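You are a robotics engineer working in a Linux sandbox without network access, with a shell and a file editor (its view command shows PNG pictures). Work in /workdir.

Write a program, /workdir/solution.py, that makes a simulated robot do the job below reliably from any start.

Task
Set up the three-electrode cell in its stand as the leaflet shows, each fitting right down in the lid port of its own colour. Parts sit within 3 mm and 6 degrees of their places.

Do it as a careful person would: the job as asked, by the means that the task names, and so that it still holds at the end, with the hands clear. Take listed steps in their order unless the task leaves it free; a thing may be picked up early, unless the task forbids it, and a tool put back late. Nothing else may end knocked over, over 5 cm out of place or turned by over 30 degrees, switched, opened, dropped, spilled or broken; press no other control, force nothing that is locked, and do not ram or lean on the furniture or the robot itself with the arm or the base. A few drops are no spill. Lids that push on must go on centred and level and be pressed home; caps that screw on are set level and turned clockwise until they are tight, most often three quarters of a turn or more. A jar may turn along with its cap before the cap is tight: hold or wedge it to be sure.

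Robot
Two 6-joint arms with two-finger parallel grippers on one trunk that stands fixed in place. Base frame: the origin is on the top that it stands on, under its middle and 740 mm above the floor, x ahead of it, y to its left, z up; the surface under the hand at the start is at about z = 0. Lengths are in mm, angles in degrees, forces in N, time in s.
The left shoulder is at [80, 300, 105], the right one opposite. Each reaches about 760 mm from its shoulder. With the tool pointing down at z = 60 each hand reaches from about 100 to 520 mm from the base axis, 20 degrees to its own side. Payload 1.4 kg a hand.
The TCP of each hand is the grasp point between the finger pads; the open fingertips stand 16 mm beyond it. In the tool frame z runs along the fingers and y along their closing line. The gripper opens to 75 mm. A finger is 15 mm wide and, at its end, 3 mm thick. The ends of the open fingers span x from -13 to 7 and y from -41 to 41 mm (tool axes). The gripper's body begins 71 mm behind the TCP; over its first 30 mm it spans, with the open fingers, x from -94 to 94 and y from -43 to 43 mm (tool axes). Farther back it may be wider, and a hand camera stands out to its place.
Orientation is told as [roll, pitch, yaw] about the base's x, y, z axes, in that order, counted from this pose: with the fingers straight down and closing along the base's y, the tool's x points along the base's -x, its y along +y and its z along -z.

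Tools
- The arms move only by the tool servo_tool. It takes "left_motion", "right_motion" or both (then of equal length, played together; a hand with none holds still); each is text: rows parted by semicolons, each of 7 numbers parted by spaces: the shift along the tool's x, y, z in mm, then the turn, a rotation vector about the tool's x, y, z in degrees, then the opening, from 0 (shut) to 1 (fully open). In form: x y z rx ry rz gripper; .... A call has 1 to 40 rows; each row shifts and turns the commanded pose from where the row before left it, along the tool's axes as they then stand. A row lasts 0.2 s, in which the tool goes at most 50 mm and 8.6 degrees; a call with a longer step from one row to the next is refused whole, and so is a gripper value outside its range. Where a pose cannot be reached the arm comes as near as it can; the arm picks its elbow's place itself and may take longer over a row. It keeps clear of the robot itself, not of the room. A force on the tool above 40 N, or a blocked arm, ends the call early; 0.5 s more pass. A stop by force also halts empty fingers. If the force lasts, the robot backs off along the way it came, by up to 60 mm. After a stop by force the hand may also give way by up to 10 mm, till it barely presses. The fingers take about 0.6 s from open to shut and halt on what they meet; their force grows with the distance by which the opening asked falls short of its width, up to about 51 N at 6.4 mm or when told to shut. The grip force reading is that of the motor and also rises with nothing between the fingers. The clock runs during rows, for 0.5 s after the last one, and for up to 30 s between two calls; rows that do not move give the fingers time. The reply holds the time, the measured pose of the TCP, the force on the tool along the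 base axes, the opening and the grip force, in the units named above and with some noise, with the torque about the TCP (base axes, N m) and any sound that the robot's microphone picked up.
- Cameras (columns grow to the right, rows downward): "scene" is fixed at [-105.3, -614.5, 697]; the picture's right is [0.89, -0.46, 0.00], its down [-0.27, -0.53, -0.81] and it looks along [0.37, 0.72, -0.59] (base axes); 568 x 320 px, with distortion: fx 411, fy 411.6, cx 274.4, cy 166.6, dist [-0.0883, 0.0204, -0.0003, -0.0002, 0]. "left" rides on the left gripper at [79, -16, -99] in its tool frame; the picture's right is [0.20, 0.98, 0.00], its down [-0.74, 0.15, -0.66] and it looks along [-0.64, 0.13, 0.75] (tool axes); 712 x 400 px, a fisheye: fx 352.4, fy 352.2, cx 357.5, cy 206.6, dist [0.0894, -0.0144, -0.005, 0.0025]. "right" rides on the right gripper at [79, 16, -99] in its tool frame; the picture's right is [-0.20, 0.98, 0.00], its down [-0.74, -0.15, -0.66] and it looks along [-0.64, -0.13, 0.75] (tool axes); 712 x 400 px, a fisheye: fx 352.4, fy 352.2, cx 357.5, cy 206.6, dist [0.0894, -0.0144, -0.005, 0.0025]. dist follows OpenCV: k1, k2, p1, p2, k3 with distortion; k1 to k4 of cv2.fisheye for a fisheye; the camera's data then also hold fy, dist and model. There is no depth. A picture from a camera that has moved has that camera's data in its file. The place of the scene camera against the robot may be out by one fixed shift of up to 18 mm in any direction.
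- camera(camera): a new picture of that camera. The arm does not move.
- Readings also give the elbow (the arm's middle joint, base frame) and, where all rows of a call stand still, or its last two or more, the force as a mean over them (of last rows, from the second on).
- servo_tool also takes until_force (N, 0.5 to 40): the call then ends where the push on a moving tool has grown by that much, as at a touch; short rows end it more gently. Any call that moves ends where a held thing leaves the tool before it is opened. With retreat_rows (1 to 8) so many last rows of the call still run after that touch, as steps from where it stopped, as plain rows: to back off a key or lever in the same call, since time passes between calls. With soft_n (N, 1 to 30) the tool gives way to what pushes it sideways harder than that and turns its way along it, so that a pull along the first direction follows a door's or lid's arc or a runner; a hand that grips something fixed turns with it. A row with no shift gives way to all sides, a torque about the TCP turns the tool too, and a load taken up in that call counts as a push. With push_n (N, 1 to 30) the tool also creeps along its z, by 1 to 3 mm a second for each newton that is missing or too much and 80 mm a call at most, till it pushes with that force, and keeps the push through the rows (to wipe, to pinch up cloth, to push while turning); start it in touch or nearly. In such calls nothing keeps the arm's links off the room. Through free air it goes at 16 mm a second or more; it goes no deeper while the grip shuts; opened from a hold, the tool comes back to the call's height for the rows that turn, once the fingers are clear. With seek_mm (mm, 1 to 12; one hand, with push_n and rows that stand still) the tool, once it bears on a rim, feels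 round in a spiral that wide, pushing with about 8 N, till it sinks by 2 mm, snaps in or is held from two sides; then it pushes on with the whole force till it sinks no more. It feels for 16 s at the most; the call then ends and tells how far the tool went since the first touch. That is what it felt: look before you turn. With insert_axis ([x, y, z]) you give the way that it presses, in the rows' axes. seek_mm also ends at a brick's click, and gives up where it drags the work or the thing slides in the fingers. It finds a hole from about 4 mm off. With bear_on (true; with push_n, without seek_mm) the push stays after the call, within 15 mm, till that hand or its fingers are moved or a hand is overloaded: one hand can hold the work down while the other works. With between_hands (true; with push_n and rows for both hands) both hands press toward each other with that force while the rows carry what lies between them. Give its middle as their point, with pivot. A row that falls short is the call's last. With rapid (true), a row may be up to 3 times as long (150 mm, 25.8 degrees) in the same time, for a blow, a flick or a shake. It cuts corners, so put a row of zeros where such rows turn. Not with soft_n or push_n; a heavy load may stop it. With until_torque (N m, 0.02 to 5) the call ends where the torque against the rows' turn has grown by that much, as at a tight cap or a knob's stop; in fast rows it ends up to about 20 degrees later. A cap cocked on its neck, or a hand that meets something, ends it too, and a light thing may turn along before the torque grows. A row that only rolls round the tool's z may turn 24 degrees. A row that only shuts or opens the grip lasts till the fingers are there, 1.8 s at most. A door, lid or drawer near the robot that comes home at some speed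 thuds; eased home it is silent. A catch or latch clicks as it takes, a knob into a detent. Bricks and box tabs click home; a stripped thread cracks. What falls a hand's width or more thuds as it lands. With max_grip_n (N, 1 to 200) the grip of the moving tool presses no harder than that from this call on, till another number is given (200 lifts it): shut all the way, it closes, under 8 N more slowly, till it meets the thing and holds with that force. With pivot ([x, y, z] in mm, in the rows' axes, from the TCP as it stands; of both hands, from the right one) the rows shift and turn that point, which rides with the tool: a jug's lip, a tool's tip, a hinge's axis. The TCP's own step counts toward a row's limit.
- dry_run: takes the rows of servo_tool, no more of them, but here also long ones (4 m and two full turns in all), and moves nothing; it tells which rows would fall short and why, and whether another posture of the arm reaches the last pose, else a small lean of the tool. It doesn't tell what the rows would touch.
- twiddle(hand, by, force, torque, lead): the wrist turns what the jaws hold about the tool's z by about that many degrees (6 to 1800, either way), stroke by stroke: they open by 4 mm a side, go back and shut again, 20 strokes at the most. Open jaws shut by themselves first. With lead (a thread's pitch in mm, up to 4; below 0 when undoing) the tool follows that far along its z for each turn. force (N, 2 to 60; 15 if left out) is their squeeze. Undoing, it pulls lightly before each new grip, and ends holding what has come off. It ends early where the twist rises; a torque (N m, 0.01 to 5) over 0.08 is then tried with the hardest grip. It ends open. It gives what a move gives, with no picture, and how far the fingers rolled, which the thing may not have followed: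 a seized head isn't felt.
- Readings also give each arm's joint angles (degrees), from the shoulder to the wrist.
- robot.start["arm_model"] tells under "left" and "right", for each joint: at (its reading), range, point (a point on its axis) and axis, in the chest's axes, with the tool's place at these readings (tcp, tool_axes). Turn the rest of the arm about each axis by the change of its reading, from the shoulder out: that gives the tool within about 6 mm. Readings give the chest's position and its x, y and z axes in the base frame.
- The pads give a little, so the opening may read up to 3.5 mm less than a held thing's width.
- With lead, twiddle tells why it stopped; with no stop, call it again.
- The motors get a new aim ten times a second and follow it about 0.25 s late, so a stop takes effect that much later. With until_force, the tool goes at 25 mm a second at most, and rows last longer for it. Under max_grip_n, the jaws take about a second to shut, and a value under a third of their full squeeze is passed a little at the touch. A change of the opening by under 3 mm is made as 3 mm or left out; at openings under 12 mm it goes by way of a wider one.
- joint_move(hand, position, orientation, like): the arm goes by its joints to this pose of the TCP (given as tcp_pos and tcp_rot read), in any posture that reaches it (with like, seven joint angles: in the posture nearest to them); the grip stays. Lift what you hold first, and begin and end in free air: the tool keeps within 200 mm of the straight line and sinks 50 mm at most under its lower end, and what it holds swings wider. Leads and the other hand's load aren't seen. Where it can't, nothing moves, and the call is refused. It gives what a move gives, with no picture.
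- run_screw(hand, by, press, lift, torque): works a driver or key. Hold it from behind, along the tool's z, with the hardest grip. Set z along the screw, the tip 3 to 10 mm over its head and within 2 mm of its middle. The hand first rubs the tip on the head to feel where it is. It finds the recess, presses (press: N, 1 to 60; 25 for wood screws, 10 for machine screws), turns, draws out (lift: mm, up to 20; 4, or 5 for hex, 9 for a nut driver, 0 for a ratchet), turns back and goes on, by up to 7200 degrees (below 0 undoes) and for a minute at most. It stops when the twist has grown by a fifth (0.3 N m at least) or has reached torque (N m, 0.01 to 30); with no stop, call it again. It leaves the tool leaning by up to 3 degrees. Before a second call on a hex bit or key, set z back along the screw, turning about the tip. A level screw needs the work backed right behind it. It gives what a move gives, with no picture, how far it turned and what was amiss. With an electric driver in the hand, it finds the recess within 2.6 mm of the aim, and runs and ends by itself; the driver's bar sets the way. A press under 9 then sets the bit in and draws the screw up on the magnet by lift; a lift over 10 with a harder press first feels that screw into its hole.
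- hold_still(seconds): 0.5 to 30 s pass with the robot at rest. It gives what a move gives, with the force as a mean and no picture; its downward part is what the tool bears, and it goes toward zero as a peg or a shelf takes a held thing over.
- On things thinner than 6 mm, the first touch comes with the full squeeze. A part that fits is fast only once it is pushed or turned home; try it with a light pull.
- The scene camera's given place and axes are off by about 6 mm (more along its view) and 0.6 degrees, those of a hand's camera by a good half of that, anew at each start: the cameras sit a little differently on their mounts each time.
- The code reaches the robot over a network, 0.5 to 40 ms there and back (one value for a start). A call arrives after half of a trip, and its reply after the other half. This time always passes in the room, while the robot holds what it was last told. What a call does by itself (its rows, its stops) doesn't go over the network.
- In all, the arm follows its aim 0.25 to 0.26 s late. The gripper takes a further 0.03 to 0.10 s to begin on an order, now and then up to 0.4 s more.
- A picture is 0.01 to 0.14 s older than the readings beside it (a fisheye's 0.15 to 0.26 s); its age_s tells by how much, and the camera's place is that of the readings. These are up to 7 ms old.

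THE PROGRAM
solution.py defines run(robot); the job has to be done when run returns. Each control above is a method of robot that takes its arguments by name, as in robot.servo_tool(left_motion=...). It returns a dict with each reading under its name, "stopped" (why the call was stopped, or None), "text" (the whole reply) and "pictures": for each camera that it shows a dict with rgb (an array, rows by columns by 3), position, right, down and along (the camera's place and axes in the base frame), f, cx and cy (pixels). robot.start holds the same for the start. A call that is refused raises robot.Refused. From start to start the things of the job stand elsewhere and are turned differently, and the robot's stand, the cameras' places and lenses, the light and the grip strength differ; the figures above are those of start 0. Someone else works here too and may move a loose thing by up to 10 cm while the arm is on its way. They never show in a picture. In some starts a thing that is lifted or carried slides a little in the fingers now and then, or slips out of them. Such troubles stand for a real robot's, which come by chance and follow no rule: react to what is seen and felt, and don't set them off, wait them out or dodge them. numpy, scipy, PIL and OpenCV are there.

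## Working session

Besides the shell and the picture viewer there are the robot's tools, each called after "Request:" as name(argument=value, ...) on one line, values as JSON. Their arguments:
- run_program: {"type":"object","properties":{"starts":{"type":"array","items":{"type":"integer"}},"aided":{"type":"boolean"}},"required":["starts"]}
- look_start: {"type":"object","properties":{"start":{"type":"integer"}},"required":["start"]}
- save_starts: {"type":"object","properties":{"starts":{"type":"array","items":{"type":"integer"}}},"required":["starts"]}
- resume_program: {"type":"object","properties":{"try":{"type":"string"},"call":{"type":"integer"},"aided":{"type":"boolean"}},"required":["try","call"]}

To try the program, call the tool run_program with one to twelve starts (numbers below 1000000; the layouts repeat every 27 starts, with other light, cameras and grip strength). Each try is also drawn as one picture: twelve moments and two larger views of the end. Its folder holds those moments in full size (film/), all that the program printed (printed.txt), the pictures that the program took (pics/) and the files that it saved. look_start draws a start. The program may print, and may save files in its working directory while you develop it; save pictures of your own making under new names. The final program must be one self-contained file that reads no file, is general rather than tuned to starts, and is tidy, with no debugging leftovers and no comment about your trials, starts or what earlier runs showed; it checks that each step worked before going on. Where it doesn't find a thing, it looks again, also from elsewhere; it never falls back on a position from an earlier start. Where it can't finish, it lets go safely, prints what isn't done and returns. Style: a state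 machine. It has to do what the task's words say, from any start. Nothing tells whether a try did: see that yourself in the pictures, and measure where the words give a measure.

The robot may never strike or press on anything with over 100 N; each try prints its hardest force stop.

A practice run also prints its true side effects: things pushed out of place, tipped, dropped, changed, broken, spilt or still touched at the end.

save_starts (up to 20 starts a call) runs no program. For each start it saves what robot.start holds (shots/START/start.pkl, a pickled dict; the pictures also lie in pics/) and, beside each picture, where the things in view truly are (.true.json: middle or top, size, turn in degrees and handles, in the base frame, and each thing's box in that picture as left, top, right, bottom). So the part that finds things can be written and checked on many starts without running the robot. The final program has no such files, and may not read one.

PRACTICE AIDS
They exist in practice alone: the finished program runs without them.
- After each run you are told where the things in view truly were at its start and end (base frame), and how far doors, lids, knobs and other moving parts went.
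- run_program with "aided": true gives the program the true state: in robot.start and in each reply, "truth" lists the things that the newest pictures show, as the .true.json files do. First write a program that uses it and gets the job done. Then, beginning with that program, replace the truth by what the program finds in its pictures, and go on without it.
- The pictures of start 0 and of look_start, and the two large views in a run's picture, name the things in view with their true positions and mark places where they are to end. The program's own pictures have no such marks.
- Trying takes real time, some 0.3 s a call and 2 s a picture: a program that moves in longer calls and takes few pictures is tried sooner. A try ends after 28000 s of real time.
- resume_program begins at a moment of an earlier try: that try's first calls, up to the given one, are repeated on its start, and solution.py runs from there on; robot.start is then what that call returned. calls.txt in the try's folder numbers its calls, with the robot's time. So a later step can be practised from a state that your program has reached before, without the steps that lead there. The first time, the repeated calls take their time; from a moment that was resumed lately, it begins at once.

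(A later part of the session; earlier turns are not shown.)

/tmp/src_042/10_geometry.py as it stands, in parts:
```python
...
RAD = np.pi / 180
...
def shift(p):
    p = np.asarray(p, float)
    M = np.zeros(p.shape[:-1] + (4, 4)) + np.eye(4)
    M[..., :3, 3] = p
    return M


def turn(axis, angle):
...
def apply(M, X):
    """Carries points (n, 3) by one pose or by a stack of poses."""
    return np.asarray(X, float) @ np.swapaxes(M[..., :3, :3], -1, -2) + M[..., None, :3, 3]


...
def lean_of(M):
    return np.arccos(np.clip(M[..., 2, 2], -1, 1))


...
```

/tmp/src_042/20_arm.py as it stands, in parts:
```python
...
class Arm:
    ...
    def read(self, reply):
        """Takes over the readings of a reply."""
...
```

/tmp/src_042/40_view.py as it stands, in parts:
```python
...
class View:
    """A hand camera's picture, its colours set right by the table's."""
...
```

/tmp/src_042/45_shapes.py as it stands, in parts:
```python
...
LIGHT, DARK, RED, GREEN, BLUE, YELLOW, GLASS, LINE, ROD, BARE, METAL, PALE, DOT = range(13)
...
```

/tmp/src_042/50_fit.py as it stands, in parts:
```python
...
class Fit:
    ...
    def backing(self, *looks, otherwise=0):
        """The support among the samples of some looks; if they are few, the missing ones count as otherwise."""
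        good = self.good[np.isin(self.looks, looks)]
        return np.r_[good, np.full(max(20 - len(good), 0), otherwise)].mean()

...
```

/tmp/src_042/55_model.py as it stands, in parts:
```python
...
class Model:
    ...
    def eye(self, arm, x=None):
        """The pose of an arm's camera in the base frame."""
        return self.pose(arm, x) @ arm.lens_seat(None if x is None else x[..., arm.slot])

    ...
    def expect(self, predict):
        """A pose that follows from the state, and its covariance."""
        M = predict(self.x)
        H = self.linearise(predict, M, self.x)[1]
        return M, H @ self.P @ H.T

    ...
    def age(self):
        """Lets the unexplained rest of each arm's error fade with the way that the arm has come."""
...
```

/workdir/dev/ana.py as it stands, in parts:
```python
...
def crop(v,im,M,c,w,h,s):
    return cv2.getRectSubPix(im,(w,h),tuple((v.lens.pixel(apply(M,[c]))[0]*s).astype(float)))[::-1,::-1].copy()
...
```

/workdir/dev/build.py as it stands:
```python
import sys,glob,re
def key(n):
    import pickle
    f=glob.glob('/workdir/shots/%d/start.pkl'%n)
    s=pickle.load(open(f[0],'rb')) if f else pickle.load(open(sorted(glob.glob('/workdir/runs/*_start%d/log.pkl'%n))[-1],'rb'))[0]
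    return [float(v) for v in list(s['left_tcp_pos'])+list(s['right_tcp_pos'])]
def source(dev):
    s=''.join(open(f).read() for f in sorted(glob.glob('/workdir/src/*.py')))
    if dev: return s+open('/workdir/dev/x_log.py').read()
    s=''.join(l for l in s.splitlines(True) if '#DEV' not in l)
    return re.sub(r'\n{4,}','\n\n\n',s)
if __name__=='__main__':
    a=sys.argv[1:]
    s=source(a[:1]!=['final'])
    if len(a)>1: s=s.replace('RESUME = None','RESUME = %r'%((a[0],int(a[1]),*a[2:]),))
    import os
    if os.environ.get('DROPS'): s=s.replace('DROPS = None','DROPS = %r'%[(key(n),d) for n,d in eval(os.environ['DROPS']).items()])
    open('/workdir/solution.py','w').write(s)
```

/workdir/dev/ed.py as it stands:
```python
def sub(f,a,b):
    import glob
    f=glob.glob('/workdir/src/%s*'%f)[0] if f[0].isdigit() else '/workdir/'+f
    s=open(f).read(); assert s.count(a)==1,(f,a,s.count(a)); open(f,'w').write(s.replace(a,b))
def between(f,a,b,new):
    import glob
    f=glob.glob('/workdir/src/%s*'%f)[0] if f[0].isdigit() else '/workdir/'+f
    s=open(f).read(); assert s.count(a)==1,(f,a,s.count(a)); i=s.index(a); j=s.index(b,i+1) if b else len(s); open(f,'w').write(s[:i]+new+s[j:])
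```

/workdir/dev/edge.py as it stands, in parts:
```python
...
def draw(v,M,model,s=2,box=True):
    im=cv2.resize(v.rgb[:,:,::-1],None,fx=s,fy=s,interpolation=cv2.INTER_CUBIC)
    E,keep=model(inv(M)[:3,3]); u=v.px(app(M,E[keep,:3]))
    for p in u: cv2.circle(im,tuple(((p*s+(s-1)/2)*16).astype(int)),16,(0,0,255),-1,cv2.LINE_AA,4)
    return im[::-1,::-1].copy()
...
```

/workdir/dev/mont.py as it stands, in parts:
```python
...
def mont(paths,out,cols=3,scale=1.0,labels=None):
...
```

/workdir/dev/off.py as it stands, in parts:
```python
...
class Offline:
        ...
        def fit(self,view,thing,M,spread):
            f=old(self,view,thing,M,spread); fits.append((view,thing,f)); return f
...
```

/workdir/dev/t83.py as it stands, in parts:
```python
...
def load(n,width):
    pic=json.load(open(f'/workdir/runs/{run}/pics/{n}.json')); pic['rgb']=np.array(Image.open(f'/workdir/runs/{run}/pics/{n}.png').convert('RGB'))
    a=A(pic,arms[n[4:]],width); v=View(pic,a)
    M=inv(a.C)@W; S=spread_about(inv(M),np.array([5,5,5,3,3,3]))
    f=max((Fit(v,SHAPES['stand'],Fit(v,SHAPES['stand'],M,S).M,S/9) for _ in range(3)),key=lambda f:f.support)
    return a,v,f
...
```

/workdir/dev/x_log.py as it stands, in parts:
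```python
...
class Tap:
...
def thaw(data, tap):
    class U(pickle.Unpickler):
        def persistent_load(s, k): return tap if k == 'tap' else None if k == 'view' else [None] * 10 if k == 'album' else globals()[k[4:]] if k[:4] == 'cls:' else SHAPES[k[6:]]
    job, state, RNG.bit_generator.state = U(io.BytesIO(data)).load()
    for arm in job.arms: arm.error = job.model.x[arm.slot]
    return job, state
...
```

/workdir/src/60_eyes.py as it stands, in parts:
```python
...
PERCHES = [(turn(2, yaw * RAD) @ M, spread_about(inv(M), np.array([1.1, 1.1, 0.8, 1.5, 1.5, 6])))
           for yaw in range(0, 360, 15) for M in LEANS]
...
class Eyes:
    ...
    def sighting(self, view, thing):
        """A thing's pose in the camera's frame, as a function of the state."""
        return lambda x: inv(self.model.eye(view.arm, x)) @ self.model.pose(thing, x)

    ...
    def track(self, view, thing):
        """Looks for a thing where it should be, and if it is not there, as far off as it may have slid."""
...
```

Request:
run_program(starts=[25,30,3,8,12,17], aided=true)

```text
start 25: the program ran to its end; ended at 61 s after 21 calls; force stops 0; side effects: ec cup is still touched; picture: runs/044_start25/film.png
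truly, at the start (base frame, mm): cell stand middle [259.0, -272.0, 18.0], turned -8.0 degrees; glass cell middle [315.0, -137.0, 35.0], turned -44.0 degrees; cell lid middle [53.0, -116.0, 10.0], turned -51.0 degrees; counter electrode middle [241.0, -419.0, 73.0], turned -122.0 degrees; reference electrode middle [178.0, -521.0, 80.0], turned -122.0 degrees; working electrode middle [220.0, -453.0, 87.0], turned -122.0 degrees; leaflet middle [540.0, -270.0, 133.0], turned -78.0 degrees; box of nitrile gloves middle [610.0, 250.0, 33.0], turned -86.0 degrees; electrode holder middle [199.0, -487.0, 39.0], turned -122.0 degrees
truly, at the end (base frame, mm): cell stand middle [259.0, -272.0, 18.0], turned -8.0 degrees; glass cell middle [258.0, -272.0, 113.0], turned -77.0 degrees; cell lid middle [53.0, -116.0, 10.0], turned -51.0 degrees; port stopper middle [199.0, -487.0, 77.0], turned -122.0 degrees; gas tube middle [156.0, -555.0, 66.0], turned -122.0 degrees; counter electrode middle [241.0, -419.0, 73.0], turned -122.0 degrees; reference electrode middle [178.0, -521.0, 80.0], turned -122.0 degrees; working electrode middle [220.0, -453.0, 87.0], turned -122.0 degrees; electrode holder middle [199.0, -487.0, 39.0], turned -122.0 degrees; leaflet middle [540.0, -270.0, 133.0], turned -78.0 degrees
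   LEAN lean 11
play(self.fk(np.clip(rows + self.sag, self.ends[0] + 0.3 * RAD, self.ends[1] - 0.3 * RAD)))
    ~~~~~~~~~^^^^^^^^^^^^^^^^^^^^^^^^^^^^^^^^^^^^^^^^^^^^^^^^^^^^^^^^^^^^^^^^^^^^^^^^^^^^^^^^^^^^^^^
  File "solution.py", line 301, in play
    reply = self.robot.servo_tool(**{self.side + "_motion": rows}, **options)
  File "solution.py", line 2366, in call
    t = time.time(); r = s.inject(name, kw) or getattr(s.robot, name)(**kw); s.spent[name] = s.spent.get(name, 0) + time.time() - t; s.log.append((name, kw, r)); n = s.base + len(s.log)
                         ~~~~~~~~^^^^^^^^^^
  File "solution.py", line 2331, in inject
    if name != 'servo_tool' or not s.drops or isinstance(s.drops[0][2], str) or (s.job.name, s.state) != s.drops[0][:2] or s.job.thing.parent is not s.job.arm: return
                                                         ~~~~~~~~~~^^^
IndexError: tuple index out of range

todo ['cell', 'lid', 'black', 'yellow', 'red', 'blue', 'green'] calls 21 pics 8 real 118 cpu 18 MB 664 {'ser': 76, 'cam': 21}

start 30: the program ran to its end; ended at 51 s after 19 calls; force stops 0; side effects: ec cup is still touched; picture: runs/044_start30/film.png
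truly, at the start (base frame, mm): cell stand middle [285.0, 345.0, 18.0], turned 163.0 degrees; glass cell middle [410.0, 265.0, 35.0], turned -128.0 degrees; cell lid middle [456.0, 440.0, 10.0], turned -57.0 degrees; gas tube middle [96.0, 117.0, 66.0], turned -142.0 degrees; reference electrode middle [127.0, 142.0, 80.0], turned -142.0 degrees; working electrode middle [190.0, 191.0, 87.0], turned -142.0 degrees; cap middle [283.0, -368.0, 129.0], turned -125.0 degrees; lab bottle middle [283.0, -368.0, 68.0], turned -125.0 degrees; leaflet middle [563.0, 140.0, 133.0], turned -131.0 degrees; electrode holder middle [159.0, 166.0, 39.0], turned -142.0 degrees; conical flask middle [198.0, -453.0, 73.0], turned -135.0 degrees
truly, at the end (base frame, mm): cell stand middle [285.0, 345.0, 18.0], turned 163.0 degrees; glass cell middle [282.0, 344.0, 111.0], turned -118.0 degrees; cell lid middle [456.0, 440.0, 10.0], turned -57.0 degrees; port stopper middle [159.0, 166.0, 77.0], turned -142.0 degrees; gas tube middle [96.0, 117.0, 66.0], turned -142.0 degrees; counter electrode middle [222.0, 216.0, 73.0], turned -142.0 degrees; reference electrode middle [127.0, 142.0, 80.0], turned -142.0 degrees; working electrode middle [190.0, 191.0, 87.0], turned -142.0 degrees; electrode holder middle [159.0, 166.0, 39.0], turned -142.0 degrees; leaflet middle [563.0, 140.0, 133.0], turned -131.0 degrees
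   LEAN lean -11
play(self.fk(np.clip(rows + self.sag, self.ends[0] + 0.3 * RAD, self.ends[1] - 0.3 * RAD)))
    ~~~~~~~~~^^^^^^^^^^^^^^^^^^^^^^^^^^^^^^^^^^^^^^^^^^^^^^^^^^^^^^^^^^^^^^^^^^^^^^^^^^^^^^^^^^^^^^^
  File "solution.py", line 301, in play
    reply = self.robot.servo_tool(**{self.side + "_motion": rows}, **options)
  File "solution.py", line 2366, in call
    t = time.time(); r = s.inject(name, kw) or getattr(s.robot, name)(**kw); s.spent[name] = s.spent.get(name, 0) + time.time() - t; s.log.append((name, kw, r)); n = s.base + len(s.log)
                         ~~~~~~~~^^^^^^^^^^
  File "solution.py", line 2331, in inject
    if name != 'servo_tool' or not s.drops or isinstance(s.drops[0][2], str) or (s.job.name, s.state) != s.drops[0][:2] or s.job.thing.parent is not s.job.arm: return
                                                         ~~~~~~~~~~^^^
IndexError: tuple index out of range

todo ['cell', 'lid', 'black', 'yellow', 'red', 'blue', 'green'] calls 19 pics 6 real 98 cpu 12 MB 651 {'ser': 66, 'cam': 17}

start 3: the program ran to its end; ended at 96 s after 35 calls; force stops 0; side effects: ec cup is still touched; picture: runs/044_start3/film.png
truly, at the start (base frame, mm): cell stand middle [285.0, 345.0, 18.0], turned 163.0 degrees; glass cell middle [410.0, 265.0, 35.0], turned -128.0 degrees; cell lid middle [456.0, 440.0, 10.0], turned -57.0 degrees; reference electrode middle [127.0, 142.0, 80.0], turned -142.0 degrees; working electrode middle [190.0, 191.0, 87.0], turned -142.0 degrees; cap middle [283.0, -368.0, 129.0], turned -125.0 degrees; lab bottle middle [283.0, -368.0, 68.0], turned -125.0 degrees; leaflet middle [563.0, 140.0, 133.0], turned -131.0 degrees; electrode holder middle [159.0, 166.0, 39.0], turned -142.0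 degrees; conical flask middle [198.0, -453.0, 73.0], turned -135.0 degrees
truly, at the end (base frame, mm): cell stand middle [285.0, 345.0, 18.0], turned 163.0 degrees; glass cell middle [282.0, 346.0, 113.0], turned -114.0 degrees; cell lid middle [456.0, 440.0, 10.0], turned -57.0 degrees; port stopper middle [159.0, 166.0, 77.0], turned -142.0 degrees; counter electrode middle [222.0, 216.0, 73.0], turned -142.0 degrees; reference electrode middle [127.0, 142.0, 80.0], turned -142.0 degrees; working electrode middle [190.0, 191.0, 87.0], turned -142.0 degrees; electrode holder middle [159.0, 166.0, 39.0], turned -142.0 degrees; leaflet middle [563.0, 140.0, 133.0], turned -131.0 degrees
   LEAN blind 11
play(self.fk(np.clip(rows + self.sag, self.ends[0] + 0.3 * RAD, self.ends[1] - 0.3 * RAD)))
    ~~~~~~~~~^^^^^^^^^^^^^^^^^^^^^^^^^^^^^^^^^^^^^^^^^^^^^^^^^^^^^^^^^^^^^^^^^^^^^^^^^^^^^^^^^^^^^^^
  File "solution.py", line 301, in play
    reply = self.robot.servo_tool(**{self.side + "_motion": rows}, **options)
  File "solution.py", line 2366, in call
    t = time.time(); r = s.inject(name, kw) or getattr(s.robot, name)(**kw); s.spent[name] = s.spent.get(name, 0) + time.time() - t; s.log.append((name, kw, r)); n = s.base + len(s.log)
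                         ~~~~~~~~^^^^^^^^^^
  File "solution.py", line 2331, in inject
    if name != 'servo_tool' or not s.drops or isinstance(s.drops[0][2], str) or (s.job.name, s.state) != s.drops[0][:2] or s.job.thing.parent is not s.job.arm: return
                                                         ~~~~~~~~~~^^^
IndexError: tuple index out of range

todo ['cell', 'lid', 'black', 'yellow', 'red', 'blue', 'green'] calls 35 pics 13 real 175 cpu 24 MB 657 {'ser': 114, 'cam': 30}

start 8: the program ran to its end; ended at 55 s after 21 calls; force stops 0; side effects: ec cup is still touched; picture: runs/044_start8/film.png
truly, at the start (base frame, mm): cell stand middle [253.0, -212.0, 18.0], turned 144.0 degrees; glass cell middle [413.0, -270.0, 35.0], turned -48.0 degrees; cell lid middle [170.0, -62.0, 10.0], turned -178.0 degrees; port stopper middle [181.0, -468.0, 77.0], turned -91.0 degrees; gas tube middle [180.0, -548.0, 66.0], turned -91.0 degrees; counter electrode middle [182.0, -388.0, 73.0], turned -91.0 degrees; reference electrode middle [181.0, -508.0, 80.0], turned -91.0 degrees; working electrode middle [182.0, -428.0, 87.0], turned -91.0 degrees; leaflet middle [587.0, -379.0, 133.0], turned -93.0 degrees; box of nitrile gloves middle [660.0, 200.0, 33.0], turned -86.0 degrees; electrode holder middle [181.0, -468.0, 39.0], turned -91.0 degrees
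truly, at the end (base frame, mm): cell stand middle [253.0, -212.0, 18.0], turned 144.0 degrees; glass cell middle [251.0, -212.0, 89.0], turned -32.0 degrees; cell lid middle [170.0, -62.0, 10.0], turned -178.0 degrees; port stopper middle [181.0, -468.0, 77.0], turned -91.0 degrees; gas tube middle [180.0, -548.0, 66.0], turned -91.0 degrees; counter electrode middle [182.0, -388.0, 73.0], turned -91.0 degrees; reference electrode middle [181.0, -508.0, 80.0], turned -91.0 degrees; working electrode middle [182.0, -428.0, 87.0], turned -91.0 degrees; electrode holder middle [181.0, -468.0, 39.0], turned -91.0 degrees; leaflet middle [587.0, -379.0, 133.0], turned -93.0 degrees
   LEAN blind -11
play(self.fk(np.clip(rows + self.sag, self.ends[0] + 0.3 * RAD, self.ends[1] - 0.3 * RAD)))
    ~~~~~~~~~^^^^^^^^^^^^^^^^^^^^^^^^^^^^^^^^^^^^^^^^^^^^^^^^^^^^^^^^^^^^^^^^^^^^^^^^^^^^^^^^^^^^^^^
  File "solution.py", line 301, in play
    reply = self.robot.servo_tool(**{self.side + "_motion": rows}, **options)
  File "solution.py", line 2366, in call
    t = time.time(); r = s.inject(name, kw) or getattr(s.robot, name)(**kw); s.spent[name] = s.spent.get(name, 0) + time.time() - t; s.log.append((name, kw, r)); n = s.base + len(s.log)
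                         ~~~~~~~~^^^^^^^^^^
  File "solution.py", line 2331, in inject
    if name != 'servo_tool' or not s.drops or isinstance(s.drops[0][2], str) or (s.job.name, s.state) != s.drops[0][:2] or s.job.thing.parent is not s.job.arm: return
                                                         ~~~~~~~~~~^^^
IndexError: tuple index out of range

todo ['cell', 'lid', 'black', 'yellow', 'red', 'blue', 'green'] calls 21 pics 8 real 101 cpu 13 MB 686 {'ser': 68, 'cam': 16}

start 12: the program ran to its end; ended at 63 s after 21 calls; force stops 0; side effects: ec cup is still touched; picture: runs/044_start12/film.png
truly, at the start (base frame, mm): cell stand middle [284.0, -316.0, 18.0], turned 19.0 degrees; glass cell middle [280.0, -172.0, 35.0], turned 152.0 degrees; cell lid middle [178.0, -59.0, 10.0], turned -80.0 degrees; port stopper middle [292.0, -552.0, 77.0], turned -73.0 degrees; gas tube middle [315.0, -628.0, 66.0], turned -73.0 degrees; counter electrode middle [269.0, -475.0, 73.0], turned -73.0 degrees; reference electrode middle [304.0, -590.0, 80.0], turned -73.0 degrees; working electrode middle [281.0, -514.0, 87.0], turned -76.0 degrees; electrode holder middle [292.0, -552.0, 39.0], turned -73.0 degrees; box of nitrile gloves middle [660.0, 200.0, 33.0], turned -86.0 degrees
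truly, at the end (base frame, mm): cell stand middle [284.0, -316.0, 18.0], turned 19.0 degrees; glass cell middle [283.0, -316.0, 111.0], turned 124.0 degrees; cell lid middle [178.0, -59.0, 10.0], turned -80.0 degrees; port stopper middle [292.0, -552.0, 77.0], turned -73.0 degrees; gas tube middle [315.0, -628.0, 66.0], turned -73.0 degrees; counter electrode middle [269.0, -475.0, 73.0], turned -73.0 degrees; reference electrode middle [304.0, -590.0, 80.0], turned -73.0 degrees; working electrode middle [281.0, -514.0, 87.0], turned -76.0 degrees; electrode holder middle [292.0, -552.0, 39.0], turned -73.0 degrees; leaflet middle [592.0, -392.0, 133.0], turned -100.0 degrees
   LEAN blind 9
play(self.fk(np.clip(rows + self.sag, self.ends[0] + 0.3 * RAD, self.ends[1] - 0.3 * RAD)))
    ~~~~~~~~~^^^^^^^^^^^^^^^^^^^^^^^^^^^^^^^^^^^^^^^^^^^^^^^^^^^^^^^^^^^^^^^^^^^^^^^^^^^^^^^^^^^^^^^
  File "solution.py", line 301, in play
    reply = self.robot.servo_tool(**{self.side + "_motion": rows}, **options)
  File "solution.py", line 2366, in call
    t = time.time(); r = s.inject(name, kw) or getattr(s.robot, name)(**kw); s.spent[name] = s.spent.get(name, 0) + time.time() - t; s.log.append((name, kw, r)); n = s.base + len(s.log)
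                         ~~~~~~~~^^^^^^^^^^
  File "solution.py", line 2331, in inject
    if name != 'servo_tool' or not s.drops or isinstance(s.drops[0][2], str) or (s.job.name, s.state) != s.drops[0][:2] or s.job.thing.parent is not s.job.arm: return
                                                         ~~~~~~~~~~^^^
IndexError: tuple index out of range

todo ['cell', 'lid', 'black', 'yellow', 'red', 'blue', 'green'] calls 21 pics 8 real 124 cpu 18 MB 638 {'ser': 80, 'cam': 19}

start 17: the program ran to its end; ended at 64 s after 21 calls; force stops 0; side effects: ec cup is still touched; picture: runs/044_start17/film.png
truly, at the start (base frame, mm): cell stand middle [225.0, -234.0, 18.0], turned -57.0 degrees; glass cell middle [202.0, -50.0, 35.0], turned -111.0 degrees; cell lid middle [313.0, -67.0, 10.0], turned -12.0 degrees; gas tube middle [291.0, -539.0, 66.0], turned -90.0 degrees; counter electrode middle [292.0, -379.0, 73.0], turned -90.0 degrees; reference electrode middle [291.0, -499.0, 80.0], turned -90.0 degrees; working electrode middle [292.0, -419.0, 87.0], turned -90.0 degrees; electrode holder middle [291.0, -459.0, 39.0], turned -90.0 degrees; box of nitrile gloves middle [610.0, 250.0, 33.0], turned -86.0 degrees; leaflet middle [467.0, -371.0, 133.0], turned -92.0 degrees
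truly, at the end (base frame, mm): cell stand middle [225.0, -234.0, 18.0], turned -57.0 degrees; glass cell middle [225.0, -233.0, 111.0], turned -172.0 degrees; cell lid middle [313.0, -67.0, 10.0], turned -12.0 degrees; port stopper middle [291.0, -459.0, 77.0], turned -90.0 degrees; gas tube middle [291.0, -539.0, 66.0], turned -90.0 degrees; counter electrode middle [292.0, -379.0, 73.0], turned -90.0 degrees; reference electrode middle [291.0, -499.0, 80.0], turned -90.0 degrees; working electrode middle [292.0, -419.0, 87.0], turned -90.0 degrees; electrode holder middle [291.0, -459.0, 39.0], turned -90.0 degrees; leaflet middle [467.0, -371.0, 133.0], turned -92.0 degrees
   LEAN blind 13
play(self.fk(np.clip(rows + self.sag, self.ends[0] + 0.3 * RAD, self.ends[1] - 0.3 * RAD)))
    ~~~~~~~~~^^^^^^^^^^^^^^^^^^^^^^^^^^^^^^^^^^^^^^^^^^^^^^^^^^^^^^^^^^^^^^^^^^^^^^^^^^^^^^^^^^^^^^^
  File "solution.py", line 301, in play
    reply = self.robot.servo_tool(**{self.side + "_motion": rows}, **options)
  File "solution.py", line 2366, in call
    t = time.time(); r = s.inject(name, kw) or getattr(s.robot, name)(**kw); s.spent[name] = s.spent.get(name, 0) + time.time() - t; s.log.append((name, kw, r)); n = s.base + len(s.log)
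                         ~~~~~~~~^^^^^^^^^^
  File "solution.py", line 2331, in inject
    if name != 'servo_tool' or not s.drops or isinstance(s.drops[0][2], str) or (s.job.name, s.state) != s.drops[0][:2] or s.job.thing.parent is not s.job.arm: return
                                                         ~~~~~~~~~~^^^
IndexError: tuple index out of range

todo ['cell', 'lid', 'black', 'yellow', 'red', 'blue', 'green'] calls 21 pics 8 real 123 cpu 17 MB 679 {'ser': 81, 'cam': 17}
```

```bash
cd /workdir; DROPS="{25:[('cell','align','lean',11),('end','cell',0)],30:[('cell','align','lean',-11),('end','cell',0)],3:[('cell','align','blind',11),('end','cell',0)],8:[('cell','align','blind',-11),('end','cell',0)],12:[('cell','align','blind',9),('end','cell',0)],17:[('cell','align','blind',13),('end','cell',0)]}" python3 dev/build.py && python3 -m py_compile solution.py && echo built
```

```text
built
```

Request:
run_program(starts=[25,30,3,8,17], aided=true)

```text
start 25: the program ran to its end; ended at 91 s after 38 calls; force stops 0; side effects: none; picture: runs/045_start25/film.png
truly, at the start (base frame, mm): cell stand middle [259.0, -272.0, 18.0], turned -8.0 degrees; glass cell middle [315.0, -137.0, 35.0], turned -44.0 degrees; cell lid middle [53.0, -116.0, 10.0], turned -51.0 degrees; counter electrode middle [241.0, -419.0, 73.0], turned -122.0 degrees; reference electrode middle [178.0, -521.0, 80.0], turned -122.0 degrees; working electrode middle [220.0, -453.0, 87.0], turned -122.0 degrees; leaflet middle [540.0, -270.0, 133.0], turned -78.0 degrees; box of nitrile gloves middle [610.0, 250.0, 33.0], turned -86.0 degrees; electrode holder middle [199.0, -487.0, 39.0], turned -122.0 degrees
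truly, at the end (base frame, mm): cell stand middle [259.0, -272.0, 18.0], turned -8.0 degrees; glass cell middle [259.0, -272.0, 50.0], turned -75.0 degrees; cell lid middle [53.0, -116.0, 10.0], turned -51.0 degrees; port stopper middle [199.0, -487.0, 77.0], turned -122.0 degrees; gas tube middle [156.0, -555.0, 66.0], turned -122.0 degrees; counter electrode middle [241.0, -419.0, 73.0], turned -122.0 degrees; reference electrode middle [178.0, -521.0, 80.0], turned -122.0 degrees; working electrode middle [220.0, -453.0, 87.0], turned -122.0 degrees; electrode holder middle [199.0, -487.0, 39.0], turned -122.0 degrees; leaflet middle [540.0, -270.0, 133.0], turned -78.0 degrees
   LEAN lean 11
todo ['lid', 'black', 'yellow', 'red', 'blue', 'green'] calls 38 pics 15 real 117 cpu 21 MB 669 {'ser': 67, 'cam': 24}

start 30: the program ran to its end; ended at 81 s after 38 calls; force stops 0; side effects: none; picture: runs/045_start30/film.png
truly, at the start (base frame, mm): cell stand middle [285.0, 345.0, 18.0], turned 163.0 degrees; glass cell middle [410.0, 265.0, 35.0], turned -128.0 degrees; cell lid middle [456.0, 440.0, 10.0], turned -57.0 degrees; gas tube middle [96.0, 117.0, 66.0], turned -142.0 degrees; reference electrode middle [127.0, 142.0, 80.0], turned -142.0 degrees; working electrode middle [190.0, 191.0, 87.0], turned -142.0 degrees; cap middle [283.0, -368.0, 129.0], turned -125.0 degrees; lab bottle middle [283.0, -368.0, 68.0], turned -125.0 degrees; leaflet middle [563.0, 140.0, 133.0], turned -131.0 degrees; electrode holder middle [159.0, 166.0, 39.0], turned -142.0 degrees; conical flask middle [198.0, -453.0, 73.0], turned -135.0 degrees
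truly, at the end (base frame, mm): cell stand middle [285.0, 345.0, 18.0], turned 163.0 degrees; glass cell middle [284.0, 345.0, 50.0], turned -103.0 degrees; cell lid middle [456.0, 440.0, 10.0], turned -57.0 degrees; port stopper middle [159.0, 166.0, 77.0], turned -142.0 degrees; gas tube middle [96.0, 117.0, 66.0], turned -142.0 degrees; counter electrode middle [222.0, 216.0, 73.0], turned -142.0 degrees; reference electrode middle [127.0, 142.0, 80.0], turned -142.0 degrees; working electrode middle [190.0, 191.0, 87.0], turned -142.0 degrees; electrode holder middle [159.0, 166.0, 39.0], turned -142.0 degrees; leaflet middle [563.0, 140.0, 133.0], turned -131.0 degrees
   LEAN lean -11
todo ['lid', 'black', 'yellow', 'red', 'blue', 'green'] calls 38 pics 17 real 109 cpu 19 MB 650 {'ser': 58, 'cam': 29}

start 3: the program ran to its end; ended at 662 s after 169 calls; force stops 0; side effects: none; picture: runs/045_start3/film.png
truly, at the start (base frame, mm): cell stand middle [285.0, 345.0, 18.0], turned 163.0 degrees; glass cell middle [410.0, 265.0, 35.0], turned -128.0 degrees; cell lid middle [456.0, 440.0, 10.0], turned -57.0 degrees; reference electrode middle [127.0, 142.0, 80.0], turned -142.0 degrees; working electrode middle [190.0, 191.0, 87.0], turned -142.0 degrees; cap middle [283.0, -368.0, 129.0], turned -125.0 degrees; lab bottle middle [283.0, -368.0, 68.0], turned -125.0 degrees; leaflet middle [563.0, 140.0, 133.0], turned -131.0 degrees; electrode holder middle [159.0, 166.0, 39.0], turned -142.0 degrees; conical flask middle [198.0, -453.0, 73.0], turned -135.0 degrees
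truly, at the end (base frame, mm): cell stand middle [285.0, 345.0, 18.0], turned 163.0 degrees; glass cell middle [276.0, 343.0, 60.0], turned -127.0 degrees; cell lid middle [456.0, 440.0, 10.0], turned -57.0 degrees; port stopper middle [159.0, 166.0, 77.0], turned -142.0 degrees; gas tube middle [96.0, 117.0, 66.0], turned -142.0 degrees; counter electrode middle [222.0, 216.0, 73.0], turned -142.0 degrees; reference electrode middle [127.0, 142.0, 80.0], turned -142.0 degrees; working electrode middle [190.0, 191.0, 87.0], turned -142.0 degrees; cap middle [283.0, -368.0, 129.0], turned -125.0 degrees; lab bottle middle [283.0, -368.0, 68.0], turned -125.0 degrees; conical flask middle [198.0, -453.0, 73.0], turned -135.0 degrees; electrode holder middle [159.0, 166.0, 39.0], turned -142.0 degrees; leaflet middle [563.0, 140.0, 133.0], turned -131.0 degrees
   LEAN blind 11
Setback: the cell does not sit right.
Setback: the cell is not where it was.
Setback: the cell is not to be found.
Setback: the cell is not to be found.
Setback: the cell is not to be found.
Not done: cell, lid, black, yellow, red, blue, green.
todo ['cell', 'lid', 'black', 'yellow', 'red', 'blue', 'green'] calls 169 pics 71 real 922 cpu 319 MB 662 {'ser': 482, 'cam': 114}

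start 8: the program ran to its end; ended at 100 s after 52 calls; force stops 0; side effects: none; picture: runs/045_start8/film.png
truly, at the start (base frame, mm): cell stand middle [253.0, -212.0, 18.0], turned 144.0 degrees; glass cell middle [413.0, -270.0, 35.0], turned -48.0 degrees; cell lid middle [170.0, -62.0, 10.0], turned -178.0 degrees; port stopper middle [181.0, -468.0, 77.0], turned -91.0 degrees; gas tube middle [180.0, -548.0, 66.0], turned -91.0 degrees; counter electrode middle [182.0, -388.0, 73.0], turned -91.0 degrees; reference electrode middle [181.0, -508.0, 80.0], turned -91.0 degrees; working electrode middle [182.0, -428.0, 87.0], turned -91.0 degrees; leaflet middle [587.0, -379.0, 133.0], turned -93.0 degrees; box of nitrile gloves middle [660.0, 200.0, 33.0], turned -86.0 degrees; electrode holder middle [181.0, -468.0, 39.0], turned -91.0 degrees
truly, at the end (base frame, mm): cell stand middle [253.0, -212.0, 18.0], turned 144.0 degrees; glass cell middle [253.0, -211.0, 50.0], turned -37.0 degrees; cell lid middle [170.0, -62.0, 10.0], turned -178.0 degrees; port stopper middle [181.0, -468.0, 77.0], turned -91.0 degrees; gas tube middle [180.0, -548.0, 66.0], turned -91.0 degrees; counter electrode middle [182.0, -388.0, 73.0], turned -91.0 degrees; reference electrode middle [181.0, -508.0, 80.0], turned -91.0 degrees; working electrode middle [182.0, -428.0, 87.0], turned -91.0 degrees; electrode holder middle [181.0, -468.0, 39.0], turned -91.0 degrees; leaflet middle [587.0, -379.0, 133.0], turned -93.0 degrees; box of nitrile gloves middle [660.0, 200.0, 33.0], turned -86.0 degrees
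   LEAN blind -11
todo ['lid', 'black', 'yellow', 'red', 'blue', 'green'] calls 52 pics 23 real 135 cpu 16 MB 668 {'ser': 78, 'cam': 34}

start 17: the program ran to its end; ended at 146 s after 52 calls; force stops 0; side effects: none; picture: runs/045_start17/film.png
truly, at the start (base frame, mm): cell stand middle [225.0, -234.0, 18.0], turned -57.0 degrees; glass cell middle [202.0, -50.0, 35.0], turned -111.0 degrees; cell lid middle [313.0, -67.0, 10.0], turned -12.0 degrees; gas tube middle [291.0, -539.0, 66.0], turned -90.0 degrees; counter electrode middle [292.0, -379.0, 73.0], turned -90.0 degrees; reference electrode middle [291.0, -499.0, 80.0], turned -90.0 degrees; working electrode middle [292.0, -419.0, 87.0], turned -90.0 degrees; electrode holder middle [291.0, -459.0, 39.0], turned -90.0 degrees; box of nitrile gloves middle [610.0, 250.0, 33.0], turned -86.0 degrees; leaflet middle [467.0, -371.0, 133.0], turned -92.0 degrees
truly, at the end (base frame, mm): cell stand middle [225.0, -234.0, 18.0], turned -57.0 degrees; glass cell middle [226.0, -235.0, 50.0], turned -107.0 degrees; cell lid middle [313.0, -67.0, 10.0], turned -12.0 degrees; port stopper middle [291.0, -459.0, 77.0], turned -90.0 degrees; gas tube middle [291.0, -539.0, 66.0], turned -90.0 degrees; counter electrode middle [292.0, -379.0, 73.0], turned -90.0 degrees; reference electrode middle [291.0, -499.0, 80.0], turned -90.0 degrees; working electrode middle [292.0, -419.0, 87.0], turned -90.0 degrees; electrode holder middle [291.0, -459.0, 39.0], turned -90.0 degrees; leaflet middle [467.0, -371.0, 133.0], turned -92.0 degrees
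   TEXT 17 ['stopped in row 12 (right hand): the held thing left the tool; the commanded pose is now the measured one']
Setback: the right arm stopped short (stopped in row 12 (right hand): the held thing left the tool; the commanded pose is now the measured one).
Setback: the cell is not where it was.
   LEAN blind 13
todo ['lid', 'black', 'yellow', 'red', 'blue', 'green'] calls 52 pics 20 real 191 cpu 45 MB 722 {'ser': 106, 'cam': 34}
```

```bash
cd /workdir/dev; grep -h "truth" ../runs/045_start3/notes.txt | tail -1; python3 - <<'E'
import pickle,numpy as np
s,(b,log),sn=pickle.load(open('/workdir/runs/045_start3/log.pkl','rb'))
print([ (t['centre'],t['tilt']) for n,k,r in log[-12:] for t in r.get('truth') or [] if t['name']=='glass cell'][-1:])
a=np.linspace(0,np.pi,181)
ring=np.vstack([np.c_[r*np.cos(a),r*np.sin(a),z+0*a] for r,z in [(29.35,z) for z in np.arange(15,33.5,.5)]+[(29.9,34.2),(30.6,35),(32,35),(34,35),(36,35)]])
for th in (7,9,12,14,17,20,23,26,30,40,53.5,58.5):
    c,sn_=np.cos(np.radians(th)),np.sin(np.radians(th)); best=None
    for z in np.arange(52,66,.1):
        for x in np.arange(0,20,.1):
            d=ring-[x,0,z]; h=d[:,0]*sn_+d[:,2]*c; u=d[:,0]*c-d[:,2]*sn_
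            if not ((abs(h)<35)&(np.hypot(u,d[:,1])<28.5)).any() and z-35*c-28.5*sn_>15: best=(x,z);break
        if best:break
    print(th,np.round(best,1))
E
```

```text
51       truth [276.0, 343.0, 60.0] -127.0 21 inhand [16.3  1.2 11.4]
[([276.0, 343.0, 60.0], 21)]
7 [ 3.2 53.9]
9 [ 4.3 57.1]
12 [ 5.8 59.4]
14 [ 6.8 60.4]
17 [ 8.1 61.4]
20 [ 9.4 61.6]
23 [10.5 61.7]
26 [11.5 61.7]
30 [12.6 61.5]
40 [14.2 60.4]
53.5 [14.9 58.9]
58.5 [14.5 58.6]
```

```bash
cd /workdir/dev; python3 - <<'E'
from ed import *
between('60','LEANS = [','PERCHES = [','''LEANS = [shift([x, 0, z]) @ turn(1, lean * RAD) @ shift([0, 0, -35])
         for x, z, lean in ((4.6, 57, 9), (7, 59, 15), (9, 60, 21), (11, 60, 27), (13.3, 57, 53.5), (12.3, 57, 58.5))]
''')
E
grep -n "^[0-9]* --" ../runs/045_start3/notes.txt | sed -n 8,22p; cd ..; grep -n "Setback" runs/045_start3/notes.txt | head -2
```

```text
48:31 -- enter cell
57:35 -- lower cell
92:50 -- release cell
94:52 -- check cell
100:58 -- recover cell
101:60 -- choose cell
103:60 -- approach cell
106:65 -- retrieve cell
110:69 -- recover cell
111:71 -- choose cell
155:99 -- recover cell
156:101 -- choose cell
200:131 -- recover cell
201:133 -- choose cell
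245:165 -- recover cell
99:58 Setback: the cell does not sit right.
109:69 Setback: the cell is not where it was.
```

```bash
cd /workdir; DROPS="{3:[('end','cell',0)]}" python3 dev/build.py 045_start3 52 && python3 -m py_compile solution.py && echo built; grep -n "^RESUME\|^DROPS" solution.py; grep -n "def __init__(s, robot)" -A5 dev/x_log.py | tail -2
```

```text
built
2313:RESUME = ('045_start3', 52)
2314:DROPS = [([397.6, 294.3, 114.3, 388.1, -219.1, 122.3], [('end', 'cell', 0)])]
14-            s.drops = list(min(DROPS, key=lambda d: norm(np.subtract(d[0], robot.start['left_tcp_pos'] + robot.start['right_tcp_pos'])))[1])
15-    def inject(s, name, kw):
```

Request:
resume_program(try="045_start3", call=52, aided=true)

```text
start 3: the program ran to its end; ended at 725 s after 152 calls; force stops 0; side effects: none; picture: runs/046_start3/film.png
truly, at the start (base frame, mm): cell stand middle [285.0, 345.0, 18.0], turned 163.0 degrees; glass cell middle [410.0, 265.0, 35.0], turned -128.0 degrees; cell lid middle [456.0, 440.0, 10.0], turned -57.0 degrees; reference electrode middle [127.0, 142.0, 80.0], turned -142.0 degrees; working electrode middle [190.0, 191.0, 87.0], turned -142.0 degrees; cap middle [283.0, -368.0, 129.0], turned -125.0 degrees; lab bottle middle [283.0, -368.0, 68.0], turned -125.0 degrees; leaflet middle [563.0, 140.0, 133.0], turned -131.0 degrees; electrode holder middle [159.0, 166.0, 39.0], turned -142.0 degrees; conical flask middle [198.0, -453.0, 73.0], turned -135.0 degrees
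truly, at the end (base frame, mm): cell stand middle [285.0, 345.0, 18.0], turned 163.0 degrees; glass cell middle [285.0, 345.0, 50.0], turned -39.0 degrees; cell lid middle [456.0, 440.0, 10.0], turned -57.0 degrees; port stopper middle [159.0, 166.0, 77.0], turned -142.0 degrees; gas tube middle [96.0, 117.0, 66.0], turned -142.0 degrees; counter electrode middle [222.0, 216.0, 73.0], turned -142.0 degrees; reference electrode middle [127.0, 142.0, 80.0], turned -142.0 degrees; working electrode middle [190.0, 191.0, 87.0], turned -142.0 degrees; electrode holder middle [159.0, 166.0, 39.0], turned -142.0 degrees; leaflet middle [563.0, 140.0, 133.0], turned -131.0 degrees
Setback: the cell does not sit right.
Setback: the cell is not where it was.
Setback: the cell is not to be found.
Setback: the jaws did not shut on the cell.
Setback: the cell is not where it was.
Setback: the cell did not go in.
todo ['lid', 'black', 'yellow', 'red', 'blue', 'green'] calls 152 pics 60 real 1061 cpu 308 MB 737 {'cam': 119, 'ser': 635}
```

```bash
cd /workdir; grep -v "truth\|  fit cell\|found \[\]" runs/046_start3/notes.txt | cut -c1-190 | awk '!/perched \[\]/' | head -90
```

```text
52 -- check cell
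53    look l lid+ cel-
54    look r sta+ cel-
56    look r sta+ gre+ red+ rac+ cel-
58    look r sta+ gre+ red+ rac+ cel-
58 Setback: the cell does not sit right.
58 -- recover cell
60 -- choose cell
60 left tilt 20 rise 62
60 -- approach cell
63    look l lid+
65    look l sta+ lid+ cel-
65 -- retrieve cell
69    look l sta+ lid+ cel-
69 Setback: the cell is not where it was.
69 -- recover cell
71 -- choose cell
73    look l sta+ lid+ gre+ blu+ red+ rac+
75    look l sta+ lid+ red+ rac+
77    look l sta+ lid+
79    look l sta+ gre+ red+ rac+
81    look l sta+ lid+
83    look l gre+ blu+ red+ bla+ rac+
85    look l blu+ bla+ yel+ rac+
87    look l sta+ lid+
89    look l 
91    look l sta+
93    look l sta+ lid+
95    look r 
97    look l 
99    look l sta+
99 Setback: the cell is not to be found.
99 -- recover cell
101 -- choose cell
103    look r yel+ rac+
105    look l sta+ gre+ blu+ red+ bla+ yel+ rac+
107    look l sta+ lid+
110    look l 
112    look r 
114    look l blu+ bla+ yel+ rac+
116    look l lid+
118    look r sta+ gre+ blu+ red+ bla+ yel+ rac+
120       perched [(np.float64(0.68), np.float64(0.67), array([-3., -1., 27.]))]
120    look l sta+ cel+
120 left tilt 20 rise 62
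120 -- approach cell
122    look l gre+ red+ bla+ rac+
124    look l lid+ gre+ red+ bla+ rac+ cel+
124 -- grasp cell
125 grip miss [  8.  -19.3   6.6]
127 grip miss [ 1.4 -5.9 -1.3]
129 grip miss [ 1.3 -2.9  1.1]
131 grip miss [ 1.7 -3.2 -0. ]
133 grip miss [ 1.9 -3.9 -1.1]
136 width 10.2 23.8
136 Setback: the jaws did not shut on the cell.
136 -- recover cell
138 -- choose cell
138 left tilt 20 rise 62
138 -- approach cell
140    look l cel-
142    look l sta+ lid+ cel-
142 -- retrieve cell
146    look l sta+ lid+ cel-
146 Setback: the cell is not where it was.
146 -- recover cell
148 -- choose cell
150    look l sta+ lid+ gre+ blu+ red+ bla+ yel+ rac+
152    look l sta+ lid+ gre+ red+ rac+
154    look l sta+ gre+ blu+ red+ bla+ yel+ rac+
156    look l lid+ gre+ red+ rac+
158       perched [(np.float64(0.77), np.float64(0.82), array([-13.,  -7.,  36.]))]
158    look l sta+ gre+ red+ rac+ cel+
158 left tilt 28 rise 62
158 -- approach cell
160    look l sta+ lid+ cel+
162    look l sta+ lid+ cel+
162 -- grasp cell
163 grip miss [0.7 0.2 0.2]
164 width 56.6 23.5
164 -- lift cell
165 -- carry cell
167    look l sta+ lid+ gre+ blu+ red+ bla+ rac+ cel+
169    look r sta+ gre+ red+ bla+ rac+
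169 -- align cell
171    look r sta+ gre+ red+ bla+ rac+
172    look l sta+ lid+ gre+ rac+ cel+
172 offset [ 1.17  0.92 25.93] [0.14 0.16 0.17] lean 0.2
174    stroke [ 0.08  1.72 23.43] lean 0.4
176    stroke [ 0.38  0.44 22.83] lean 0.1
```

```bash
cd /workdir/dev; grep "truth" ../runs/046_start3/notes.txt | head -2; cat > t88.py <<'E'
from off import *
globals()['note']=lambda *w:None
run='046_start3'; r=Offline(run,0)
def at(c):
    k=[k for k,s in enumerate(r.snaps) if s[0]<c][-1]; j,_=thaw(r.snaps[k][2],Tap(r))
    for i in range(r.snaps[k][0],c):
        n,kw,rep=r.log[i-r.base]
        if n!='camera':
            for a in j.arms: a.read(rep)
        else:
            arm=[a for a in j.arms if a.side==kw['camera']][0]; j.model.age(); v=View(rep['pictures'][arm.side],arm)
            for n in ('stand','lid','rack'): j.eyes.track(v,j.things[n])
    return j,v,rep
ims=[];labs=[]
for c in (54,58,65,69,73,75,120,124):
    j,v,rep=at(c); st,t=j.things['stand'],j.things['cell']; out=[]
    tr=[(x['centre'],x['tilt']) for x in rep.get('truth') or [] if x['name']=='glass cell']
    t0=time.time()
    for L,play in PERCHES:
        M,S=j.model.expect(lambda x:j.eyes.sighting(v,st)(x)@L); f=j.eyes.fit(v,t,M,S+play)
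        if hasattr(f,'E'):
            W=j.model.eye(v.arm)@f.M; out.append((f.support+f.backing(LINE),f,W))
    out.sort(key=lambda o:-o[0]); print(c,tr,'%.1fs'%(time.time()-t0))
    for s,f,W in out[:2]: print('   sup %.2f line %.2f share %.2f n%d su%.0f'%(f.support,f.backing(LINE),f.share,f.count,f.surprise),apply(W,[(0,0,35)])[0].round(),round(lean_of(W)/RAD))
    if out: f=out[0][1]; ims.append(crop(v,draw(v,f.M,f.E,f.good,3),f.M,[0,0,35],420,420,3)); labs.append(str(c))
mont(ims,'/tmp/m.png',4,1,labs)
E
python3 t88.py
```

```text
165       truth [274.0, 337.0, 118.0] -88.0 57 inhand [-7.2  1.3 11.8]
166       truth [287.0, 350.0, 108.0] -63.0 8 inhand [-8.8  0.  10.8]
54 [([276.0, 343.0, 60.0], 21)] 14.0s
   sup 0.40 line 0.64 share 0.92 n94 su12 [279. 345.  62.] 24
   sup 0.29 line 0.44 share 0.91 n201 su3 [278. 342.  60.] 25
58 [([276.0, 343.0, 60.0], 21)] 13.6s
   sup 0.28 line 0.49 share 0.70 n158 su15 [277. 339.  59.] 22
   sup 0.27 line 0.35 share 0.75 n81 su12 [278. 349.  56.] 57
65 [([276.0, 343.0, 60.0], 21)] 13.3s
   sup 0.55 line 0.65 share 0.90 n199 su1 [277. 341.  61.] 21
   sup 0.53 line 0.67 share 0.90 n195 su4 [277. 341.  61.] 21
69 [([276.0, 343.0, 60.0], 21)] 13.7s
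   sup 0.53 line 0.33 share 0.89 n200 su3 [277. 342.  61.] 21
   sup 0.51 line 0.35 share 0.88 n205 su11 [276. 342.  61.] 21
73 [([276.0, 343.0, 60.0], 21)] 12.4s
   sup 0.53 line 0.52 share 0.90 n190 su15 [277. 342.  59.] 21
   sup 0.52 line 0.49 share 0.85 n180 su22 [276. 342.  58.] 21
75 [([276.0, 343.0, 60.0], 21)] 10.6s
   sup 0.53 line 0.35 share 0.53 n76 su70 [279. 345.  59.] 49
   sup 0.45 line 0.35 share 0.56 n76 su46 [279. 341.  59.] 46
120 [([276.0, 343.0, 60.0], 21)] 11.8s
   sup 0.67 line 0.67 share 0.91 n198 su7 [277. 340.  59.] 21
   sup 0.69 line 0.64 share 0.90 n201 su1 [277. 340.  59.] 21
124 [([276.0, 343.0, 60.0], 21)] 11.8s
   sup 0.62 line 0.74 share 0.74 n177 su0 [277. 341.  60.] 21
   sup 0.62 line 0.74 share 0.74 n178 su3 [277. 341.  60.] 21
```

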